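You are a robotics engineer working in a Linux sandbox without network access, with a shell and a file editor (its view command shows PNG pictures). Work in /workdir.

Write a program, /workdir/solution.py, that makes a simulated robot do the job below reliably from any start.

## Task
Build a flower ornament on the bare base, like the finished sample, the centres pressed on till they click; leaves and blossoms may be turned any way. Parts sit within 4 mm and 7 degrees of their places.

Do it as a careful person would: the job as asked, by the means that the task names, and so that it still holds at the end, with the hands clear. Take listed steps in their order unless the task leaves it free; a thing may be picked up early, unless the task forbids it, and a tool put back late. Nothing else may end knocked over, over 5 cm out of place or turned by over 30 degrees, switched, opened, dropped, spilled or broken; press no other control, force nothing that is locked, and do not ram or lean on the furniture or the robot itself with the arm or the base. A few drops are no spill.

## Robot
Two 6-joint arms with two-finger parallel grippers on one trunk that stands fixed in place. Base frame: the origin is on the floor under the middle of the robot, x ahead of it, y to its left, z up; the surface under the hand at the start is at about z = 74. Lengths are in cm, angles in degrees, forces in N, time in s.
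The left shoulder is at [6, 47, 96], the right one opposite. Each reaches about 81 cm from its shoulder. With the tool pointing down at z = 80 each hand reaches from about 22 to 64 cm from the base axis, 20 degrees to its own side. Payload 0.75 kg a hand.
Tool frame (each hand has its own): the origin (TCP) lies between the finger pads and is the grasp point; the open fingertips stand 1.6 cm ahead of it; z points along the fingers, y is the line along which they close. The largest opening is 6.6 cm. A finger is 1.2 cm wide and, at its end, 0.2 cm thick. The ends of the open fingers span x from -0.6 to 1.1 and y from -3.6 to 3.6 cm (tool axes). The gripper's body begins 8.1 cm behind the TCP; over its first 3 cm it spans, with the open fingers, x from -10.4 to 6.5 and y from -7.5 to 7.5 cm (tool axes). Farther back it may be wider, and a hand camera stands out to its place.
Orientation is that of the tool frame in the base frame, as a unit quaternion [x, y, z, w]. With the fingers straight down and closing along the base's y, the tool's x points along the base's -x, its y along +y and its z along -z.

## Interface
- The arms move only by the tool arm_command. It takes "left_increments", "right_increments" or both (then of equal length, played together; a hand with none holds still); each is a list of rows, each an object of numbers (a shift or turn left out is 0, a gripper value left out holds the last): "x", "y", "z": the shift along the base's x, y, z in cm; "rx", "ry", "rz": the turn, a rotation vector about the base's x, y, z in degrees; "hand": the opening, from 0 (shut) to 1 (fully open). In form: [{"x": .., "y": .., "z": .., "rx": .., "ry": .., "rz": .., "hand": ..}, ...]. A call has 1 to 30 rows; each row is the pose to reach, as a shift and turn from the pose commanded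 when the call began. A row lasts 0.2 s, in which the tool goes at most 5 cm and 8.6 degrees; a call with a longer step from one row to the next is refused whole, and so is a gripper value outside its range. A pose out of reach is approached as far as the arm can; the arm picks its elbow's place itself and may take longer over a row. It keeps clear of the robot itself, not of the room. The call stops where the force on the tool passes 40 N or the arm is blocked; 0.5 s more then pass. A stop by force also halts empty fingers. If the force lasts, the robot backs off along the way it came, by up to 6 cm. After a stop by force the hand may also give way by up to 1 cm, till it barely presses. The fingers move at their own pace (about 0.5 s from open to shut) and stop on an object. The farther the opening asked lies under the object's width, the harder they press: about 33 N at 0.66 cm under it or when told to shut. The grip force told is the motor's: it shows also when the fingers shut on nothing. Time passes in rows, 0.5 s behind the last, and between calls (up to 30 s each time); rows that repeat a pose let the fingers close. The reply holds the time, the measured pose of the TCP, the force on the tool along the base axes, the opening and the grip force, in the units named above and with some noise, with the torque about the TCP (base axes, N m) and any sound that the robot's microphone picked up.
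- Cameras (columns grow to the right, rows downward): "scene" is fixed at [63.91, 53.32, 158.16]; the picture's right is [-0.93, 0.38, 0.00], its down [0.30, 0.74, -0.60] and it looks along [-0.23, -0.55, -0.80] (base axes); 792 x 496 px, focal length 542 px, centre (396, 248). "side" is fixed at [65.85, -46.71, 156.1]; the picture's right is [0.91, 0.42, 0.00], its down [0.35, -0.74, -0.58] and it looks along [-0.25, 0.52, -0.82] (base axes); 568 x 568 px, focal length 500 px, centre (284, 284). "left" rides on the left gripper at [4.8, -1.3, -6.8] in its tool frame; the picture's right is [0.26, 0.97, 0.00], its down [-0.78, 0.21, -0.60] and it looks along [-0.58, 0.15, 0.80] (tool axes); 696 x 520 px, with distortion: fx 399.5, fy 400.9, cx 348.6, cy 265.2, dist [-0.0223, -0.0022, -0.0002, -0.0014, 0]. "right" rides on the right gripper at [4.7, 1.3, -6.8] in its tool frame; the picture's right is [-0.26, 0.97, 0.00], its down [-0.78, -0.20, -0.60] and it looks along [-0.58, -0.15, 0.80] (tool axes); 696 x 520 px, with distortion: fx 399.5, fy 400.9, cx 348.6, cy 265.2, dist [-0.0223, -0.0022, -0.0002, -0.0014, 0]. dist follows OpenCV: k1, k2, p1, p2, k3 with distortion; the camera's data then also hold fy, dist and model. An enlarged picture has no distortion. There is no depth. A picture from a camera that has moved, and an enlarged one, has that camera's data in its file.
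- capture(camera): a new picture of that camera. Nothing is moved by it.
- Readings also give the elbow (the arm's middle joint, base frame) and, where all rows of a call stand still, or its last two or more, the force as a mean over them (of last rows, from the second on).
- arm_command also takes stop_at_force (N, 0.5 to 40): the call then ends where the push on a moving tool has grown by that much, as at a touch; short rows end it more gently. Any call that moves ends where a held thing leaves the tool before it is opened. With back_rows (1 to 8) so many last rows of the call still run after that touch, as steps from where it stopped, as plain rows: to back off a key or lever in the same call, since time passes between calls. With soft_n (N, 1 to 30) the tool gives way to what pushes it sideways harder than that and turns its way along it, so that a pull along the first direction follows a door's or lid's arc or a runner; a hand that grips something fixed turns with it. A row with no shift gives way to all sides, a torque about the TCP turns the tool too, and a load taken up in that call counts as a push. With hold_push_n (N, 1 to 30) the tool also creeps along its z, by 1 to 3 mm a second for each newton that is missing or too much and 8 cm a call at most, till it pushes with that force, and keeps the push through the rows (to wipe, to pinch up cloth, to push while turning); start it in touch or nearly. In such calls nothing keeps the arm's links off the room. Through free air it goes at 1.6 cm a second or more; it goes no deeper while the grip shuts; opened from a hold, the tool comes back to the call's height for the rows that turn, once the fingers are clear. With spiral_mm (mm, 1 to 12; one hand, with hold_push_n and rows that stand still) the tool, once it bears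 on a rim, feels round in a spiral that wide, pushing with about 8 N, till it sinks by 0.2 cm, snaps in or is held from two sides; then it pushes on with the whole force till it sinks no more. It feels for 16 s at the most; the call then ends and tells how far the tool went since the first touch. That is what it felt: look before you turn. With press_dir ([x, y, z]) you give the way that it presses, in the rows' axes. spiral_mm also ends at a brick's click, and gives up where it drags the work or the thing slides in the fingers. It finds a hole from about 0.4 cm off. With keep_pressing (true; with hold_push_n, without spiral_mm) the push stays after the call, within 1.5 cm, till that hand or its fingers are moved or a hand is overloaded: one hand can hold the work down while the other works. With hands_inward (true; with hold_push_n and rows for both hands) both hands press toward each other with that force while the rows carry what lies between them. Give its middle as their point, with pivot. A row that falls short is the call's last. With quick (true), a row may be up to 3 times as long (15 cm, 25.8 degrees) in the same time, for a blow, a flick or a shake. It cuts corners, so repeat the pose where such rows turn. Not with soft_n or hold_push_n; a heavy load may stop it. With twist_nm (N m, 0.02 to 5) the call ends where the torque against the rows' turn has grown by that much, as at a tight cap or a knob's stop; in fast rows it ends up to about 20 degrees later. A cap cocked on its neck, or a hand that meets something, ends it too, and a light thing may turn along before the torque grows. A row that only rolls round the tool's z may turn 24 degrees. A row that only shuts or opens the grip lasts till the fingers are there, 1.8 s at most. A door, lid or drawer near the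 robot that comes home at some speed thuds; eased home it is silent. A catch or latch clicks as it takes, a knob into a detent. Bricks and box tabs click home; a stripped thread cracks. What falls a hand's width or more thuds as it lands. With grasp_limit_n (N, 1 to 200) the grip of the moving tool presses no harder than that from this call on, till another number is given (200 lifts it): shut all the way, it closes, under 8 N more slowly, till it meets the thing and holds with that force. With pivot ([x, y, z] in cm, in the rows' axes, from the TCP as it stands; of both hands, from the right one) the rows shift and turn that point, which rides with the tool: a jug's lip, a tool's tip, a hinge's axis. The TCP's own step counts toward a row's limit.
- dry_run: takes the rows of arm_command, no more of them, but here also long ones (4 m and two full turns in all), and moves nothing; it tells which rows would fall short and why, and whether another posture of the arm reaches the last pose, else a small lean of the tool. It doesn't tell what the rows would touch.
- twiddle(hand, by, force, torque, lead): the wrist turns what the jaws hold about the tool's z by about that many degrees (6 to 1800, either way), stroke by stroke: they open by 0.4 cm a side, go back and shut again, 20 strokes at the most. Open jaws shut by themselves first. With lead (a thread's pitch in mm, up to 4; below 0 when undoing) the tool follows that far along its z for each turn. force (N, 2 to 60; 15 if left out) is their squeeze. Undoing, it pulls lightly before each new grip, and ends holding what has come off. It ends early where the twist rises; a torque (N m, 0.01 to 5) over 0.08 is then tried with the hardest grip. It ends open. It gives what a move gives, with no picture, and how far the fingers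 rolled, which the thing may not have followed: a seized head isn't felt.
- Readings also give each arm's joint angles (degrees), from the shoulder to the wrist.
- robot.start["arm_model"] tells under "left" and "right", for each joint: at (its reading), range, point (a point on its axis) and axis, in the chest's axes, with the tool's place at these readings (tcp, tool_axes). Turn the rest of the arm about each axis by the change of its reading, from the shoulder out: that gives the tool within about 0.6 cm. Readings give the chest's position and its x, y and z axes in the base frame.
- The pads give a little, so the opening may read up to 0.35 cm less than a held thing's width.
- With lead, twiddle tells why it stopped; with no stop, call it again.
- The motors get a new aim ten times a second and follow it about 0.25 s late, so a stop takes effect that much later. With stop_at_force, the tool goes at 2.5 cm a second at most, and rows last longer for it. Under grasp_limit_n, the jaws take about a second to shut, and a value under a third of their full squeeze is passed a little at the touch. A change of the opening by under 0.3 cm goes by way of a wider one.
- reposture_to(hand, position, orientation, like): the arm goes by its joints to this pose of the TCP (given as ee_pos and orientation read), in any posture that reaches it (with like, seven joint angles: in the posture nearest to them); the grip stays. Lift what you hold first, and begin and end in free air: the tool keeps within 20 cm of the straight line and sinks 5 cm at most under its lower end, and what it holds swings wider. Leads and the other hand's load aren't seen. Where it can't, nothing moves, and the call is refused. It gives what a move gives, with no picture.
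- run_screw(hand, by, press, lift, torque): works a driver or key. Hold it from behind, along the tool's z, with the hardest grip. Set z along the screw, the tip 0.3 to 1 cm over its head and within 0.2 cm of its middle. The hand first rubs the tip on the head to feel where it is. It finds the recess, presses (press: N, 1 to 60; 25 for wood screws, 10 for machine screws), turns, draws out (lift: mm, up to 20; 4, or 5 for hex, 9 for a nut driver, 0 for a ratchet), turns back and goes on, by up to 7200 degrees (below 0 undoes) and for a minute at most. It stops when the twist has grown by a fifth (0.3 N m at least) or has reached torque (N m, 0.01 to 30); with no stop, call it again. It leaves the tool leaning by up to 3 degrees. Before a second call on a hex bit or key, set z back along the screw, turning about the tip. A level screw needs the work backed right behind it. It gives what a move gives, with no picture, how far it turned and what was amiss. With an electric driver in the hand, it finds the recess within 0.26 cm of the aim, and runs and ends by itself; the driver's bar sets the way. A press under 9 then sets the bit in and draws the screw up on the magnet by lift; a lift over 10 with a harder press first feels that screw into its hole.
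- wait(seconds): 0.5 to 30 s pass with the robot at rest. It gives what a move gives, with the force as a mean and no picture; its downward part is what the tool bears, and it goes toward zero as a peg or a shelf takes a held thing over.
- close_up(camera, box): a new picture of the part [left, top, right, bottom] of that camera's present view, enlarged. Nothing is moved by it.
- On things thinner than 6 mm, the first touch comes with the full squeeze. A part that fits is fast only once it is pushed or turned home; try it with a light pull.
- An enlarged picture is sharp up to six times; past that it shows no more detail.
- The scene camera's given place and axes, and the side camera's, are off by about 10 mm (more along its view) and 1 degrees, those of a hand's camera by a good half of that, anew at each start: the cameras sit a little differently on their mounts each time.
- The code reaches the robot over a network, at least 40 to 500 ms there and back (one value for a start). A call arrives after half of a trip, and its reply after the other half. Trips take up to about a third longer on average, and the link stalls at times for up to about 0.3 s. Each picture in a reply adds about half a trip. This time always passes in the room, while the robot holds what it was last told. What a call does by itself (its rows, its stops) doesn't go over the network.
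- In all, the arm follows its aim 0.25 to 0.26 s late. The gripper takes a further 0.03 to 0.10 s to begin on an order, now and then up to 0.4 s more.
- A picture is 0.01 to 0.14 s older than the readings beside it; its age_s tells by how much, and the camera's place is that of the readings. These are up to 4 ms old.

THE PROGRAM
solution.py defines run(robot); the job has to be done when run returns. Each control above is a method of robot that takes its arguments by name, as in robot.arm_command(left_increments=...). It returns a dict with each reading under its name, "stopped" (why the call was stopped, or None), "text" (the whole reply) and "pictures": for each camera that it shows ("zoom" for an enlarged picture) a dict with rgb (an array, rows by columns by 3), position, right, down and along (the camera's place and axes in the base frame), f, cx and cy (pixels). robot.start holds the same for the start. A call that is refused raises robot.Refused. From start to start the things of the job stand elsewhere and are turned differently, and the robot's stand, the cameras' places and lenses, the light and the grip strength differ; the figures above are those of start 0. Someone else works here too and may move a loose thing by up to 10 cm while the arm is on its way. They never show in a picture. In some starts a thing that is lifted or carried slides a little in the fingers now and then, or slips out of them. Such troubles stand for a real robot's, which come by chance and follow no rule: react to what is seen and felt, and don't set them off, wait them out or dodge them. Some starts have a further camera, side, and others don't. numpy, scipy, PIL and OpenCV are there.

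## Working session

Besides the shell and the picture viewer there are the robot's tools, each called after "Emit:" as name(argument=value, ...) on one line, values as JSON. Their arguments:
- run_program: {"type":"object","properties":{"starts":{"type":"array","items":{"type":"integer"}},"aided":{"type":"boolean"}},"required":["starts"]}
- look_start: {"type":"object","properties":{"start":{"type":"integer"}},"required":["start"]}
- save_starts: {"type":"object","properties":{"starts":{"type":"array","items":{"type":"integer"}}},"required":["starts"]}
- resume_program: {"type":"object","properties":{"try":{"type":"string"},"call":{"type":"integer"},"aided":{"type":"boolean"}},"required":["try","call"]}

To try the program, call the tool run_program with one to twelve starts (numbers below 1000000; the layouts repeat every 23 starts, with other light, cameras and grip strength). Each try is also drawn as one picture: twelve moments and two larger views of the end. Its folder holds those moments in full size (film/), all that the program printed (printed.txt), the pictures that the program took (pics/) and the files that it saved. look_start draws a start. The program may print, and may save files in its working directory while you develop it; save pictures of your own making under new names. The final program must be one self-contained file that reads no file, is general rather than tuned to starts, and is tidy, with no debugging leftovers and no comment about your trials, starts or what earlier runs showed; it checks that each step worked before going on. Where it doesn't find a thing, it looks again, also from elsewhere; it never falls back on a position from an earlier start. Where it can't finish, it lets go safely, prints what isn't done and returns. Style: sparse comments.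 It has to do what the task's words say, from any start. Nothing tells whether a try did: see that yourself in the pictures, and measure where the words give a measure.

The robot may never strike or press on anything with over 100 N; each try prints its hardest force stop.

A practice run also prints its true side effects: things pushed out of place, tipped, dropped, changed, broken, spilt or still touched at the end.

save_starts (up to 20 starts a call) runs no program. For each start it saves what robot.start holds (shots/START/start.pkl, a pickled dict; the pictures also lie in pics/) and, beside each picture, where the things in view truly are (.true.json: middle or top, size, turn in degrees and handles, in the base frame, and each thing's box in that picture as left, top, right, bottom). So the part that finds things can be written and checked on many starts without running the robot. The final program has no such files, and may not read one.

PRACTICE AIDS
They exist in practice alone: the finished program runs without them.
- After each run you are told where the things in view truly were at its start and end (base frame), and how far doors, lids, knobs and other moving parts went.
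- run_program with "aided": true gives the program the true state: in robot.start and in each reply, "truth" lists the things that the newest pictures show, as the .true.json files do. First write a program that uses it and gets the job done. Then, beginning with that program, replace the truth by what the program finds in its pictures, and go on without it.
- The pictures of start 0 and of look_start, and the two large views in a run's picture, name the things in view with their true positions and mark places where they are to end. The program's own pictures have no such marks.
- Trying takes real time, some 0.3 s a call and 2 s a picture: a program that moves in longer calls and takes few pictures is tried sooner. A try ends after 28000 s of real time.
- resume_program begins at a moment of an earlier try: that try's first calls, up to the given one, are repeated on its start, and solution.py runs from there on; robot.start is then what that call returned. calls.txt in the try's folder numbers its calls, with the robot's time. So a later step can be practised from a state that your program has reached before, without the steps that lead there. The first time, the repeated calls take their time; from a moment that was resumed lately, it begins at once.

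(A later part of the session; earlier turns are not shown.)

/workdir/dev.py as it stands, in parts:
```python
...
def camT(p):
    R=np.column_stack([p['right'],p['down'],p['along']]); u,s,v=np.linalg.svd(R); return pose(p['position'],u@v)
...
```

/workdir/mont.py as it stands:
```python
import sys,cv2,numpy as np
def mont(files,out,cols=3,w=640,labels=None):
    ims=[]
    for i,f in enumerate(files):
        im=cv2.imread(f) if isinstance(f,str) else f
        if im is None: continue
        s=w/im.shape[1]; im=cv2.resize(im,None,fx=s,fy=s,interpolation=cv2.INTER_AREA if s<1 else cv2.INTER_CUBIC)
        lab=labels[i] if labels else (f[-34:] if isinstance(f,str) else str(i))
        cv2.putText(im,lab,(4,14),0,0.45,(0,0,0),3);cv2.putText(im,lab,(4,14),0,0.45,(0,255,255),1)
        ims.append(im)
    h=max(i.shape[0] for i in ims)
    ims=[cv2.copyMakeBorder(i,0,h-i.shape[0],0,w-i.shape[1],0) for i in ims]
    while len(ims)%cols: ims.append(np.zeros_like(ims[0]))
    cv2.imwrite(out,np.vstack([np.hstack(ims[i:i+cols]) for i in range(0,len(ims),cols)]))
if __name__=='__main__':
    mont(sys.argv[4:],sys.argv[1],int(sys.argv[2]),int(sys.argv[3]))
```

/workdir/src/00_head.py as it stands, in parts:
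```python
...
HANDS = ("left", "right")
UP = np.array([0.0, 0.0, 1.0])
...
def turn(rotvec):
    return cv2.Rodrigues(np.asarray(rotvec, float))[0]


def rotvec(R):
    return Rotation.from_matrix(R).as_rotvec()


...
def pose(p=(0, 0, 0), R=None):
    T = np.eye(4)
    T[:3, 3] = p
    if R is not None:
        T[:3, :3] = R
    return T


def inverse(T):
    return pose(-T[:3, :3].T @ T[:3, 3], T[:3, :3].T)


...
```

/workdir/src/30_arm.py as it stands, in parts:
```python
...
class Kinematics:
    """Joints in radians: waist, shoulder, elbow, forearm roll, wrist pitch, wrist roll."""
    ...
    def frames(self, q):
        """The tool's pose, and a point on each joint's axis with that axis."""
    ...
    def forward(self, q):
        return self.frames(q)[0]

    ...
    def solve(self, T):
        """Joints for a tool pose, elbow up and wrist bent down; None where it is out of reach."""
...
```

```bash
cd /workdir; cat t4.py | head -50; cat > t7.py <<'E'
from dev import *
import sys
s=sys.argv[1]
log,pics=pickle.load(open(f'runs/007_start{s}/log.pkl','rb'))
S=pics[0][1]
K={h:Kinematics(S['arm_model'][h],np.array(S['chest position'])) for h in HANDS}
rd=lambda r,h: pose(r[h+'_ee_pos'],Rotation.from_quat(r[h+'_orientation']).as_matrix())
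prev=None;pt=0;k=0
for e in log[:int(sys.argv[2])]:
    h=e['h']; r=e['r']; q=np.array(r[h+'_joint angles'])[K[h].real]; q2=np.degrees(K[h].solve(rd(r,h))); c=np.degrees(e['qs'][-1])
    if prev is not None and prev[0]==h:
        print(h[0],e['tag'].ljust(4),len(e['qs']),'%.1f'%(r['time']-pt),'dcmd',np.round(c-prev[1],1),'dq',np.round(q2-prev[2],2),'err',np.round(q2-c,2),r['stopped'] or '')
    prev=(h,c,q2); pt=r['time']
print(r['text'])
E
python3 t7.py 0 52
```

```text
from dev import *
out=pickle.load(open('pnp.pkl','rb'))
def grav(K,q):
    T,P,A=K.frames(q); m=[(0.8,(P[1]+P[2])/2,1),(0.75,(P[2]+P[3])/2,2),(0.9,P[3]+0.45*(T[:3,3]-P[3]),5)]
    return np.array([sum(mm*9.8*np.cross((p-P[j])/100,-UP)@A[j] for mm,p,k in m if k>=j) for j in range(6)])
for s in (0,4,9,12):
  O=[o for o in out if o['s']==s and o['a']>0.7]
  K={h:Kinematics([o for o in O if o['h']==h][0]['model'],np.array([0,0,96.])) for h in HANDS}
  for o in O:
    k=K[o['h']]; q=k.solve(o['Tr']); o['qq']=q if abs(o['q'][4])>0.2 else o['q']; o['g']=grav(k,o['qq']); o['M']=inverse(k.forward(o['qq']))@o['Cr']
  B=tbase(s)
  for usec in (0,1):
    def res(x,full=False):
        W=B@pose([x[0],x[1],0],yawed(x[2]))@inverse(B); r=[]
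        for o in O:
            y=x[3:21] if o['h']=='left' else x[21:39]
            C=K[o['h']].forward(o['qq']+np.radians(y[:6]+usec*y[12:18]*o['g']))@o['M']@pose(y[6:9],turn(np.radians(y[9:12])))
            Cm=W@o['C']; Pb=apply(inverse(Cm),B[:3,3]+[0,0,3])
            r.append(np.r_[apply(C,Pb)-apply(Cm,Pb),np.degrees(rotvec(C[:3,:3]@Cm[:3,:3].T))])
        if full: return np.array(r)
        return np.r_[(np.array(r)/[.05,.05,.05,.2,.2,.2]).ravel(),x/np.r_[.04,.04,.3,np.tile([3]*6+[.5]*3+[.7]*3+[1]*6,2)]]
    S=least_squares(res,np.zeros(39),loss='soft_l1'); x=S.x; r=res(x,True)
    print(s,usec,'base',x[:3],'rms',np.sqrt((r**2).mean(0)),'med',np.median(np.abs(r),0))
    for y in (x[3:21],x[21:39]): print('   dq',y[:6],'mount',y[6:12],'c',y[12:])
l go   13 3.8 dcmd [ -28.6  -20.9   34.7   35.3  -24.9 -103.2] dq [ -28.71  -19.36   32.45   36.65  -22.4  -103.78] err [-0.36  0.88 -0.91  1.26  1.81 -0.91] 
l go   11 3.3 dcmd [ 44.8 -17.   20.1 -63.9  -0.3 115.1] dq [ 44.64 -18.14  20.84 -64.72  -2.11 114.9 ] err [-0.55 -0.26 -0.2   0.4  -0.04 -1.15] 
l go   7 2.6 dcmd [-29.    2.   -2.7  40.5 -11.6 -69.4] dq [-29.38   1.86  -2.17  43.3  -10.99 -71.57] err [-0.94 -0.43  0.36  3.17  0.53 -3.3 ] 
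l go   8 2.7 dcmd [ 30.8  14.8 -16.6 -34.9  21.2  63.5] dq [ 31.62  14.49 -16.04 -37.6   20.24  65.96] err [-0.16 -0.74  0.92  0.46 -0.39 -0.88] 
l go   15 4.1 dcmd [ -40.    39.   -69.4   41.7   38.4 -113.1] dq [ -40.31   41.34  -73.01   42.6    41.63 -112.19] err [-0.45  1.63 -2.73  1.32  2.85  0.07] 
l go   11 3.4 dcmd [-13.3 -46.6  78.4  25.3 -49.5  -0.9] dq [-13.55 -47.66  80.65  25.72 -50.45  -2.56] err [-0.73  0.57 -0.48  1.72  1.91 -1.57] 
l go   14 3.9 dcmd [ 50.7  15.3 -19.6 -63.7  16.4 136.4] dq [ 51.71  13.85 -17.59 -66.26  13.78 138.48] err [ 0.26 -0.84  1.5  -0.83 -0.68  0.52] 
l go   13 3.7 dcmd [ -39.4  -29.9   34.2   51.6  -26.3 -119.9] dq [ -40.57  -28.73   31.77   55.23  -23.54 -123.36] err [-0.91  0.32 -0.98  2.83  2.13 -2.9 ] 
l go   8 2.8 dcmd [-20.9  26.7 -29.7  17.2  24.9 -58.1] dq [-20.32  26.73 -29.41  14.65  25.51 -55.  ] err [-0.35  0.39 -0.72  0.27  2.76  0.24] 
l go   10 3.1 dcmd [ 29.6  25.2 -40.4 -35.3  -8.6  89.4] dq [ 29.47  24.82 -39.51 -33.59 -10.52  87.39] err [-0.47  0.03  0.15  2.02  0.88 -1.82] 
l big  2 1.2 dcmd [-1.6 -1.8  1.5 -1.7 -1.8  1.6] dq [-1.42 -0.11  0.58 -1.65 -1.81  1.79] err [-0.26  1.69 -0.78  2.06  0.86 -1.6 ] 
l one  1 0.9 dcmd [-1.   0.7  1.3 -1.  -1.2  0.6] dq [-0.9  -0.06  1.27 -1.01 -1.32  0.47] err [-0.15  0.93 -0.82  2.03  0.77 -1.71] 
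l wait 3 1.4 dcmd [0. 0. 0. 0. 0. 0.] dq [-0.06 -0.01  0.09  0.05 -0.08 -0.09] err [-0.21  0.92 -0.73  2.08  0.69 -1.8 ] 
l back 5 1.7 dcmd [-1. -1. -1. -1. -1. -1.] dq [-1.41 -0.68 -0.8  -1.53 -1.32 -0.99] err [-0.63  1.24 -0.53  1.56  0.36 -1.78] 
l big  2 1.1 dcmd [1.9 3.9 0.1 1.8 5.9 0.9] dq [2.   2.22 1.12 1.72 5.2  1.35] err [-0.5  -0.41  0.44  1.43 -0.37 -1.37] 
l one  1 1.0 dcmd [-0.6  0.3  0.4  0.5 -0.5 -0.5] dq [-0.18  0.32  0.15  0.8  -0.05 -0.52] err [-0.06 -0.35  0.21  1.73  0.12 -1.35] 
l wait 3 1.4 dcmd [0. 0. 0. 0. 0. 0.] dq [-0.05 -0.    0.1   0.03 -0.1  -0.06] err [-0.11 -0.35  0.31  1.77  0.02 -1.41] 
l back 4 1.5 dcmd [ 1. -1.  1.  1.  1.  1.] dq [ 1.03 -0.16  2.    0.85  0.91  1.39] err [-0.08  0.49  1.31  1.61 -0.07 -1.02] 
l big  2 1.4 dcmd [-0.2  0.8 -1.7  1.9 -4.2 -0.5] dq [-0.19  0.22 -2.23  2.01 -3.63 -0.81] err [-0.1  -0.08  0.78  1.7   0.53 -1.33] 
l one  1 0.9 dcmd [ 0.3 -1.5  0.7  0.5  1.3  0.3] dq [ 0.03  0.02 -0.09  0.43  0.9   0.19] err [-0.38  1.4   0.03  1.62  0.14 -1.42] 
l wait 3 1.3 dcmd [0. 0. 0. 0. 0. 0.] dq [ 0.01 -0.08  0.13 -0.   -0.06  0.  ] err [-0.37  1.32  0.17  1.62  0.09 -1.42] 
l back 5 1.8 dcmd [ 1. -1. -1.  1.  1. -1.] dq [ 1.25 -1.17 -1.47  1.45  1.64 -1.25] err [-0.12  1.14 -0.3   2.07  0.73 -1.67] 
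l big  2 1.1 dcmd [ 2.  -1.2  0.8 -1.5  1.8  0.7] dq [ 1.68 -0.72  0.71 -2.21  1.11  1.27] err [-0.4   1.59 -0.44  1.33  0.08 -1.1 ] 
l one  1 1.0 dcmd [ 0.6  0.8 -0.1  0.8  1.5  0.5] dq [ 0.43 -0.07  0.23  0.81  1.71  0.29] err [-0.61  0.71 -0.08  1.35  0.33 -1.32] 
l wait 3 1.3 dcmd [0. 0. 0. 0. 0. 0.] dq [-0.    0.03 -0.06  0.09  0.15 -0.15] err [-0.61  0.74 -0.14  1.44  0.48 -1.47] 
l back 3 1.5 dcmd [-1. -1.  1. -1. -1.  1.] dq [-1.03 -0.56  1.18 -1.03 -1.4   1.47] err [-0.64  1.18  0.03  1.41  0.08 -0.99] 
l big  2 1.1 dcmd [-3.3  4.  -5.  -3.2 -4.7 -2. ] dq [-2.97  2.75 -4.1  -2.63 -4.51 -2.42] err [-0.34 -0.11  0.91  1.97  0.26 -1.4 ] 
l one  1 1.0 dcmd [-0.3 -0.4 -0.9 -0.6  1.2 -0.9] dq [-0.01  0.14 -0.8  -0.94  0.67 -0.47] err [-0.06  0.44  1.    1.67 -0.29 -0.92] 
l wait 3 1.3 dcmd [0. 0. 0. 0. 0. 0.] dq [ 0.02  0.01 -0.19 -0.15  0.22  0.09] err [-0.05  0.45  0.81  1.52 -0.07 -0.83] 
l back 4 1.6 dcmd [-1. -1. -1.  1.  1. -1.] dq [-1.63 -0.04 -2.28  1.23  1.52 -1.64] err [-0.67  1.41 -0.47  1.74  0.45 -1.47] 
l big  2 1.2 dcmd [ 1.3  1.3  5.4 -0.2  1.8  2.3] dq [ 1.26  0.01  5.5  -0.27  1.5   1.93] err [-0.75  0.14 -0.32  1.71  0.15 -1.87] 
l one  1 1.0 dcmd [ 0.8  0.3 -1.1 -0.5  0.3  0.2] dq [ 0.86  0.    0.14 -0.14  0.01  0.4 ] err [-0.71 -0.16  0.93  2.05 -0.12 -1.64] 
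l wait 3 1.4 dcmd [0. 0. 0. 0. 0. 0.] dq [-0.01  0.02 -0.07  0.08  0.19 -0.11] err [-0.72 -0.13  0.86  2.14  0.06 -1.75] 
l back 5 1.7 dcmd [ 1. -1. -1.  1.  1. -1.] dq [ 1.52 -0.04 -1.76  0.77  1.05 -0.98] err [-0.2   0.83  0.1   1.9   0.11 -1.73] 
l big  2 1.2 dcmd [-2.1  0.3 -1.   2.9 -1.7  0.9] dq [-2.1  -0.01 -0.84  2.36 -1.18  0.94] err [-0.19  0.54  0.26  1.39  0.62 -1.65] 
l one  1 0.9 dcmd [-0.2 -1.1  1.  -0.9  0.1 -0.7] dq [-0.1  -0.03  0.46 -0.52 -0.32 -0.26] err [-0.06  1.65 -0.29  1.82  0.15 -1.21] 
l wait 3 1.3 dcmd [0. 0. 0. 0. 0. 0.] dq [-0.04 -0.04  0.03 -0.03  0.03  0.13] err [-0.1   1.61 -0.26  1.79  0.18 -1.08] 
l back 3 1.3 dcmd [-1. -1. -1. -1. -1. -1.] dq [-1.6  -1.29 -1.01 -1.05 -0.61 -1.82] err [-0.7   1.32 -0.27  1.75  0.58 -1.9 ] 
l big  2 1.2 dcmd [ 1.9 -1.5  0.   1.8  1.5 -2.2] dq [ 2.   -1.23 -0.03  1.62  1.12 -1.41] err [-0.59  1.55 -0.33  1.61  0.23 -1.07] 
l one  1 0.9 dcmd [-0.6  1.3 -0.7  0.2 -1.4 -1. ] dq [-0.03 -0.04  0.13  0.1  -1.11 -1.  ] err [-0.04  0.19  0.49  1.49  0.52 -1.1 ] 
l wait 3 1.3 dcmd [0. 0. 0. 0. 0. 0.] dq [-0.02  0.05 -0.12  0.01  0.07 -0.03] err [-0.06  0.24  0.37  1.5   0.59 -1.13] 
l back 4 1.6 dcmd [-1.  1. -1.  1.  1.  1.] dq [-1.54  1.24 -1.11  1.2   1.    1.19] err [-0.6   0.48  0.27  1.7   0.59 -0.94] 
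l big  2 1.1 dcmd [ 0.9 -2.2  5.2 -1.2 -0.3  3.5] dq [ 0.86 -1.05  4.46 -0.97 -0.6   2.54] err [-0.69  1.65 -0.48  1.89  0.25 -1.94] 
l one  1 0.9 dcmd [-0.6  1.2 -0.2  0.3  0.5  0.9] dq [-0.01 -0.14  0.3  -0.07  0.44  1.51] err [-0.11  0.35  0.01  1.49  0.2  -1.3 ] 
l wait 3 1.4 dcmd [0. 0. 0. 0. 0. 0.] dq [ 0.03  0.07 -0.13 -0.14  0.19  0.21] err [-0.08  0.41 -0.12  1.35  0.39 -1.09] 
l back 5 1.7 dcmd [ 1.  1. -1.  1. -1. -1.] dq [ 1.    1.02 -0.51  1.57 -1.42 -1.43] err [-0.08  0.44  0.37  1.93 -0.03 -1.52] 
l go   7 2.2 dcmd [  6.4 -28.6  37.5  -2.9   4.1  -1.4] dq [  5.84 -28.51  36.64  -3.29   4.58  -0.93] err [-0.66  0.56 -0.48  1.58  0.4  -1.04] 
l go   7 2.2 dcmd [ -9.3 -35.4  20.2  -0.   15.2   0. ] dq [ -8.84 -35.57  19.76  -0.3   15.46  -0.07] err [-0.17  0.4  -0.94  1.28  0.66 -1.1 ] 
time: 95.1
left_ee_pos: [25.9, 29.72, 104.28]
left_orientation: [0.344, 0.923, -0.068, 0.159]
left_contact_force: [0.7, -2.0, 1.9]
left_mean force: [1.21, -1.62, 0.6]
left_torque: [-0.01, -0.02, -0.05]
left_opening: 6.6
left_grip_force: 0.1
left_joint angles: [40.0, -31.0, 0.0, 124.3, 1.3, 67.0, -1.2]
left_elbow: [-2.2, 53.66, 124.87]
right_ee_pos: [43.56, -8.61, 96.3]
right_orientation: [-0.22, 0.974, 0.029, 0.042]
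right_contact_force: [-3.3, -3.3, 0.1]
right_mean force: [-3.1, -3.36, -1.3]
right_torque: [0.02, -0.01, 0.03]
right_opening: 6.61
right_grip_force: 0.1
right_joint angles: [45.5, 34.0, 0.0, 58.5, 0.2, 81.7, 20.1]
right_elbow: [21.08, -31.47, 117.63]
right joints allow a turn about the tool's z of: [150.0, -190.0]
chest position: [-0.01, -0.0, 96.0]
chest axes: [[1.0, 0.0, 0.0], [0.0, 1.0, 0.0], [0.0, 0.0, 1.0]]
```

```bash
cd /workdir; cat > t8.py <<'E'
from dev import *
def grav(K,q):
    T,P,A=K.frames(q); m=[(0.8,(P[1]+P[2])/2,1),(0.75,(P[2]+P[3])/2,2),(0.9,P[3]+0.45*(T[:3,3]-P[3]),5)]
    return np.array([sum(mm*9.8*np.cross((p-P[j])/100,-UP)@A[j] for mm,p,k in m if k>=j) for j in range(6)])
rd=lambda r,h: pose(r[h+'_ee_pos'],Rotation.from_quat(r[h+'_orientation']).as_matrix())
for s in (0,10,12):
  log,pics=pickle.load(open(f'runs/007_start{s}/log.pkl','rb'))
  S=pics[0][1]
  for h in HANDS:
    K=Kinematics(S['arm_model'][h],np.array(S['chest position']))
    L=[e for e in log if e['h']==h]; D=[]
    for a,e in zip(L,L[1:]):
        if e['r']['stopped']: print('stopped',e['r']['stopped']); break
        q=K.solve(rd(e['r'],h)); qp=K.solve(rd(a['r'],h)); c=e['qs'][-1]
        if q is None or qp is None: continue
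        if e['tag'] in('go','big','one'):
            m=np.degrees(q-qp); D.append((K.forward(c),q,np.sign(m),np.abs(m)>0.5,grav(K,q),e['tag'],m))
    def res(x,full=False):
        r=[]
        for T,q,sg,ok,g,tag,m in D:
            c=K.solve(pose(T[:3,3]+x[:3],T[:3,:3]@turn(np.radians(x[3:6]))))
            e=np.degrees(q-c)+sg*(x[6:12]+x[18:24]*np.abs(g))-x[12:18]*g
            r.append(np.where(ok,e,np.nan if full else 0))
        return np.array(r) if full else np.r_[np.ravel(r)/0.1,x/2]
    x=least_squares(res,np.zeros(24),loss='soft_l1').x; r=res(x,True)
    T0=rd(S,h)
    print(s,h,'off',x[:6],'cmd0',T0[:3,3]+x[:3],Rotation.from_matrix(T0[:3,:3]@turn(np.radians(x[3:6]))).as_quat().round(3).tolist())
    print('   band',x[6:12],'+|g|',x[18:],'sag',x[12:18]); go=np.array([d[5]=='go' for d in D])
    print('   rms go',np.sqrt(np.nanmean(r[go]**2,0)),'small',np.sqrt(np.nanmean(r[~go]**2,0)),'mean g',np.mean([d[4] for d in D],0))
E
python3 t8.py
```

```text
0 left off [ 0.12 -0.15  0.85  1.09 -0.89 -0.14] cmd0 [33.23 12.18 99.94] [0.001, 1.0, -0.001, -0.0]
   band [ 0.14  0.1  -1.29  0.09 -0.09  0.12] +|g| [ 0.    0.09  0.47 -0.11  0.8   0.  ] sag [ 0.    0.14  0.18  0.14  0.44 -0.  ]
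   rms go [0.25 0.18 0.25 0.21 0.22 0.26] small [0.12 0.13 0.34 0.18 0.24 0.23] mean g [ 0.    6.67  3.86 -0.01  0.22 -0.  ]
0 right off [-0.06 -0.17  0.74 -1.12 -0.47 -0.02] cmd0 [ 26.2  -12.32 109.36] [-0.002, 1.0, 0.001, -0.001]
   band [0.23 0.5  0.43 0.17 0.12 0.32] +|g| [ 0.    0.03  0.02  0.99 -0.06  0.  ] sag [-0.    0.18  0.09 -0.94  0.42 -0.  ]
   rms go [0.2  0.22 0.34 0.25 0.25 0.37] small [0.17 0.16 0.2  0.26 0.2  0.27] mean g [ 0.    6.53  3.83 -0.    0.26  0.  ]
10 left off [-0.01 -0.02  0.69  0.87 -0.67  0.09] cmd0 [37.16 19.1  99.8 ] [0.002, 1.0, 0.0, -0.002]
   band [ 0.25  0.2  -0.34 -0.01 -0.03  0.25] +|g| [-0.    0.07  0.18  2.64  0.29  0.  ] sag [-0.    0.17  0.08 -2.27  0.05  0.  ]
   rms go [0.21 0.12 0.16 0.26 0.17 0.34] small [0.11 0.1  0.23 0.19 0.22 0.24] mean g [ 0.    6.59  3.95  0.    0.29 -0.  ]
10 right off [ 0.02 -0.01  0.8  -1.18 -0.54  0.13] cmd0 [ 27.39  -9.18 106.94] [-0.003, 1.0, 0.0, -0.0]
   band [0.2  0.11 0.33 0.12 0.2  0.25] +|g| [-0.    0.08  0.05  0.76 -0.25  0.  ] sag [-0.    0.14  0.16  0.76  0.41 -0.  ]
   rms go [0.16 0.11 0.2  0.16 0.19 0.24] small [0.12 0.12 0.16 0.22 0.23 0.22] mean g [ 0.    6.4   3.78 -0.01  0.24 -0.  ]
12 left off [-0.09  0.11  0.61  0.76 -0.61  0.09] cmd0 [ 35.07  22.75 107.73] [0.002, 1.0, 0.0, -0.003]
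   band [0.16 0.31 1.48 0.11 0.21 0.2 ] +|g| [-0.    0.07 -0.26  0.05 -0.3   0.  ] sag [ 0.    0.16  0.09  0.3   0.28 -0.  ]
   rms go [0.3  0.36 0.41 0.29 0.27 0.46] small [0.16 0.2  0.29 0.25 0.25 0.29] mean g [0.   6.21 3.95 0.   0.29 0.  ]
12 right off [-0.03  0.01  0.97 -1.19 -0.71  0.03] cmd0 [ 33.97  -9.27 101.7 ] [-0.003, 1.0, 0.001, 0.0]
   band [0.13 0.52 0.01 0.19 0.12 0.25] +|g| [-0.    0.03  0.12 -0.15 -0.03  0.  ] sag [-0.    0.16  0.11  0.83  0.67  0.  ]
   rms go [0.24 0.24 0.37 0.29 0.31 0.34] small [0.12 0.29 0.34 0.2  0.31 0.25] mean g [ 0.    6.57  3.8  -0.01  0.24  0.  ]
```

```bash
cd /workdir; cat > t9.py <<'E'
from dev import *
rd=lambda r,h: pose(r[h+'_ee_pos'],Rotation.from_quat(r[h+'_orientation']).as_matrix())
for s in (0,10):
  log,pics=pickle.load(open(f'runs/007_start{s}/log.pkl','rb'))
  r=log[5]['r']; print(r['left_orientation'],r['left_ee_pos'],r['left_joint angles'],{k:v for k,v in pics[3][2].items() if k!='rgb'})
  for a,e in zip(log,log[1:]):
    h=e['h']
    if e['tag']=='wait' and h=='left': print(h,10*(rd(e['r'],h)[:3,3]-rd(a['r'],h)[:3,3]),np.array(e['r'][h+'_joint angles'])-a['r'][h+'_joint angles'])
  print('pic vs reading')
  h='left'; M=[inverse(rd(p[3],h))@camT(p[2]) for p in pics[1:] if p[1]==h]
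  M0=inverse(rd(pics[0][1],h))@camT(pics[0][1]['pictures'][h])
  for p,m in list(zip([p for p in pics[1:] if p[1]==h],M))[8:22]: print(str(p[0])[:20],10*(m[:3,3]-M0[:3,3]),np.degrees(rotvec(M0[:3,:3].T@m[:3,:3])))
E
python3 t9.py
```

```text
[0.376, 0.884, -0.116, 0.253] [31.1, 20.24, 95.82] [46.5, -12.4, 0.0, 129.9, 1.2, 30.2, -0.5] {'position': array([15.33, 19.57, 99.2 ]), 'right': array([ 0.34,  0.93, -0.14]), 'down': array([0.3 , 0.04, 0.95]), 'along': array([ 0.89, -0.37, -0.27]), 'f': 385.0, 'cx': 346.8, 'cy': 263.6, 'age_s': 0.036}
left [ 0.3  0.5 -0.4] [ 0.   0.   0.   0.1  0.  -0.1  0. ]
left [ 0.2  0.4 -0.5] [-0.1  0.   0.   0.1  0.   0.   0. ]
left [-0.3  0.2  0. ] [ 0.  -0.1  0.   0.   0.   0.1  0. ]
left [-0.3  0.  -0.1] [0.  0.  0.  0.  0.1 0.  0. ]
left [0.2 0.1 0.8] [ 0.   0.   0.  -0.1 -0.1  0.1  0. ]
left [-0.3  0.1 -0.1] [0.  0.  0.  0.  0.  0.1 0. ]
left [0.2 0.5 0.2] [ 0.  -0.1  0.   0.   0.   0.   0. ]
left [0.3 0.  0.2] [-0.1  0.   0.   0.   0.   0.   0. ]
left [ 0.   0.1 -0.2] [ 0.   0.   0.   0.  -0.1  0.   0. ]
pic vs reading
pose [-0.5  -0.36 -0.34] [0.12 0.03 0.03]
pose [-0.23 -0.3  -0.31] [ 0.13 -0.07  0.02]
wide [-0.23  0.01 -0.3 ] [ 0.06 -0.01  0.06]
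('pink clay blossom' [-0.26  0.01 -0.2 ] [ 0.08 -0.01  0.06]
wide [-0.11 -0.2   0.2 ] [ 0.03 -0.04  0.08]
('orange heart bead' [-0.   -0.24  0.33] [ 0.04 -0.04  0.09]
wide [-0.14 -0.16 -0.49] [ 0.13 -0.02 -0.01]
('flower centre', [2 [-0.16 -0.16 -0.4 ] [ 0.14 -0.02 -0.01]
[0.371, 0.886, -0.112, 0.254] [26.91, 25.03, 95.95] [46.3, -25.3, 0.0, 140.6, 0.2, 32.5, 0.7] {'position': array([11.16, 24.43, 99.31]), 'right': array([ 0.32,  0.94, -0.15]), 'down': array([0.3 , 0.05, 0.95]), 'along': array([ 0.9 , -0.35, -0.27]), 'f': 385.0, 'cx': 346.8, 'cy': 263.6, 'age_s': 0.018}
left [ 0.   0.2 -0.2] [0.  0.  0.  0.  0.  0.  0.2]
left [-0.2 -0.4  0.7] [ 0.   0.   0.   0.  -0.1  0.   0. ]
left [ 0.   0.2 -0.5] [0.  0.1 0.  0.  0.  0.  0.1]
left [0.2 0.4 0. ] [-0.1  0.   0.   0.1  0.  -0.1  0. ]
left [ 0.7 -0.3  1.5] [ 0.   0.   0.  -0.2  0.   0.1 -0.2]
left [ 0.1  0.2 -0.1] [0.  0.  0.  0.1 0.  0.  0. ]
left [-0.2  0.2 -0.8] [ 0.   0.   0.   0.2 -0.1 -0.2  0. ]
left [ 0.3 -1.   1.2] [ 0.   0.   0.  -0.1  0.1 -0.1  0. ]
left [-0.2  0.2 -0.2] [0.  0.  0.  0.1 0.1 0.  0.1]
pic vs reading
pose [-0.09  0.22 -0.3 ] [-0.    0.05  0.04]
pose [ 0.21 -0.2  -0.45] [-0.1   0.03  0.12]
wide [-0.15 -0.27  0.05] [-0.04  0.08  0.14]
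('clay leaf pair', [ [-0.12 -0.35  0.16] [-0.04  0.08  0.14]
```

```bash
cd /workdir; cat > t10.py <<'E'
from dev import *
log,pics=pickle.load(open(f'runs/007_start10/log.pkl','rb'))
P=[p for p in pics[1:] if p[0]=='pose']
sel=[P[i] for i in (0,2,4,10,12,14)]
mont([p[2]['rgb'][...,::-1].copy() for p in sel],'v/a.png',3,640,[p[1]+' %.2f'%p[3][p[1]+'_opening'] for p in sel])
print([ (p[0] if isinstance(p[0],str) else p[0][0],p[1]) for p in pics[1:] if p[0] not in('pose','wide')])
E
python3 t10.py; cat t6.py | head -40
```

```text
[('clay leaf pair', 'left'), ('blue clay blossom', 'right'), ('clay leaf pair', 'right'), ('clay leaf pair', 'right'), ('purple clay blossom', 'right'), ('red heart bead', 'right'), ('red heart bead', 'right'), ('orange heart bead', 'right'), ('orange heart bead', 'right')]
from dev import *
out=pickle.load(open('pnp.pkl','rb'))
for s in (0,4,9,12):
  for h in HANDS:
    M=np.mean([inverse(o['Tr'])@o['Cr'] for o in out if o['s']==s and o['h']==h],0); print(s,h,np.round(M[:3],3).tolist())
M=np.mean([inverse(o['Tr'])@o['Cr'] for o in out if o['s']==0 and o['h']=='left'],0)@pose([.62,.06,-.91],turn(np.radians([0,0,-.1])))
def tri(obs):
    A=[];b=[]
    for (u,v),sg,o in obs:
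        d=unit(M[:3,:3]@[(u-346.8)/385,(v-263.6)/385,1]); Pm=np.eye(3)-np.outer(d,d); A.append(Pm); b.append(Pm@(M[:3,3]-[0,sg*o/2,0]))
    x=np.linalg.lstsq(np.vstack(A),np.concatenate(b),rcond=None); return x[0],np.sqrt(x[1])
def pl(u,v,y):
    d=M[:3,:3]@[(u-346.8)/385,(v-263.6)/385,1]; return M[:3,3]+d*(y-M[1,3])/d[1]
print('A',tri([((203.5,164),-1,6.62),((449.5,220),1,6.62),((269.5,179),-1,3.27),((392,207.5),1,3.27)]))
print('B',tri([((203,198),-1,6.62),((436,249),1,6.62),((266,212),-1,3.27),((381.5,237),1,3.27)]))
print('apex',tri([((171,220),-1,6.62),((462,279),1,6.62),((246,235),-1,3.27),((399,266),1,3.27)]))
print('knee',tri([((576,414),1,6.62),((151,349),-1,3.27),((477.5,400),1,3.27)]))
print('low',pl(31,516,-3.31),pl(481,516,3.31),pl(143,516,-1.63),pl(403,516,1.63))
print('near knee',pl(590,350,3.31),pl(495,334,1.63),pl(165,271,-1.63),'bulge',pl(560,348,1.63),pl(591,420,1.63),pl(100,275,-1.63),pl(52,340,-1.63),pl(45,422,-1.63))
```

View /workdir/v/a.png

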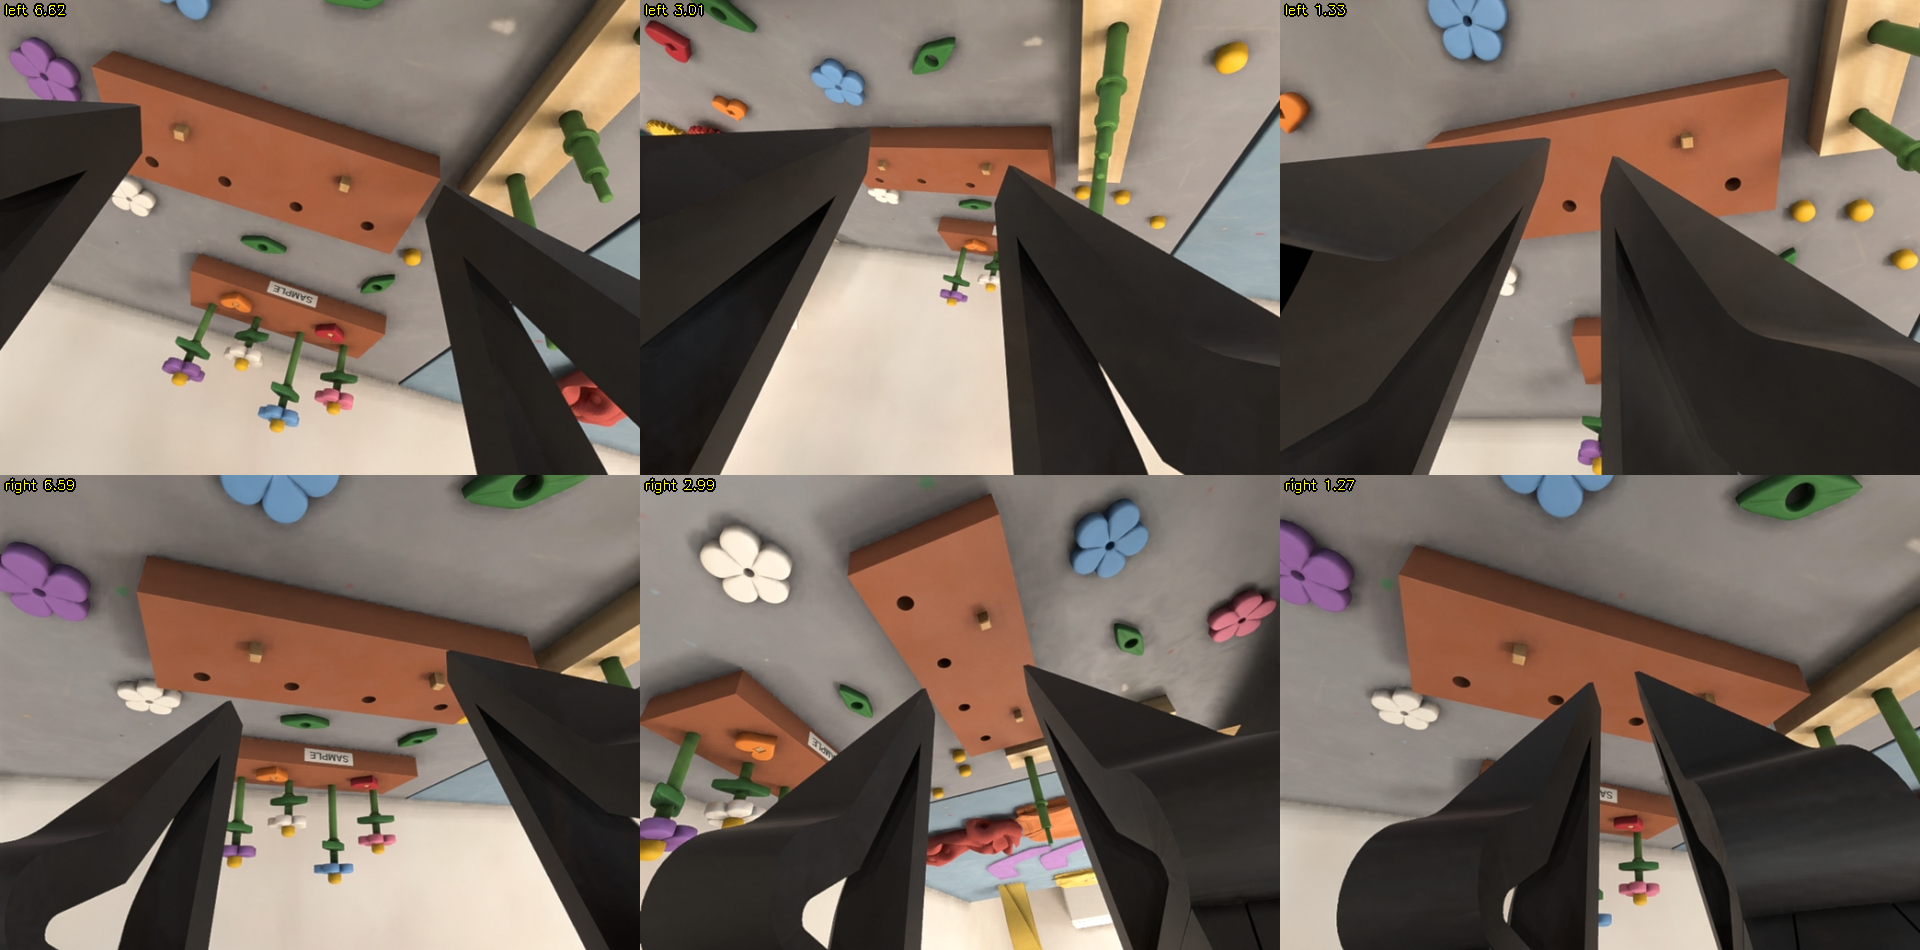

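```bash
cd /workdir; cat > t10.py <<'E'
from dev import *
L=[];lab=[]
for s in (0,10,12):
  log,pics=pickle.load(open(f'runs/007_start{s}/log.pkl','rb'))
  for i,p in enumerate(pics):
    if not isinstance(p[0],str): L.append(p[2]['rgb'][...,::-1].copy()); lab.append(f'{s}:{i} {p[0][0][:12]} {p[0][2]} {p[1][0]}')
print(len(L))
mont(L,'v/a.png',7,280,lab)
l=pickle.load(open('runs/005_start0/log.pkl','rb')); print([(i,t) for i,(t,r) in enumerate(l)])
E
python3 t10.py
```

```text
25
[(0, ('purple_top', 'right')), (1, ('purple_top', 'right', 'zoom')), (2, ('purple_side', 'right')), (3, ('purple_side', 'right', 'zoom')), (4, ('white_top', 'right')), (5, ('white_top', 'right', 'zoom')), (6, ('white_side', 'right')), (7, ('white_side', 'right', 'zoom')), (8, ('heart_top', 'right')), (9, ('heart_top', 'right', 'zoom')), (10, ('heart_side', 'right')), (11, ('heart_side', 'right', 'zoom')), (12, ('centre_top', 'left')), (13, ('centre_top', 'left', 'zoom')), (14, ('centre_side', 'left')), (15, ('centre_side', 'left', 'zoom')), (16, ('leaf_top', 'left')), (17, ('leaf_top', 'left', 'zoom')), (18, ('stems', 'left')), (19, ('stems', 'left', 'zoom')), (20, ('tip', 'left')), (21, ('tip', 'left', 'zoom')), (22, ('grip1.0', 'right')), (23, ('grip1.0', 'right', 'zoom')), (24, ('fingers1.0', 'left', 'zoom')), (25, ('grip0.5', 'right')), (26, ('grip0.5', 'right', 'zoom')), (27, ('fingers0.5', 'left', 'zoom')), (28, ('grip0.0', 'right')), (29, ('grip0.0', 'right', 'zoom')), (30, ('fingers0.0', 'left', 'zoom')), (31, ('grip', 'scene')), (32, ('grip', 'scene', 'zoom')), (33, ('grip', 'side')), (34, ('grip', 'side', 'zoom'))]
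```

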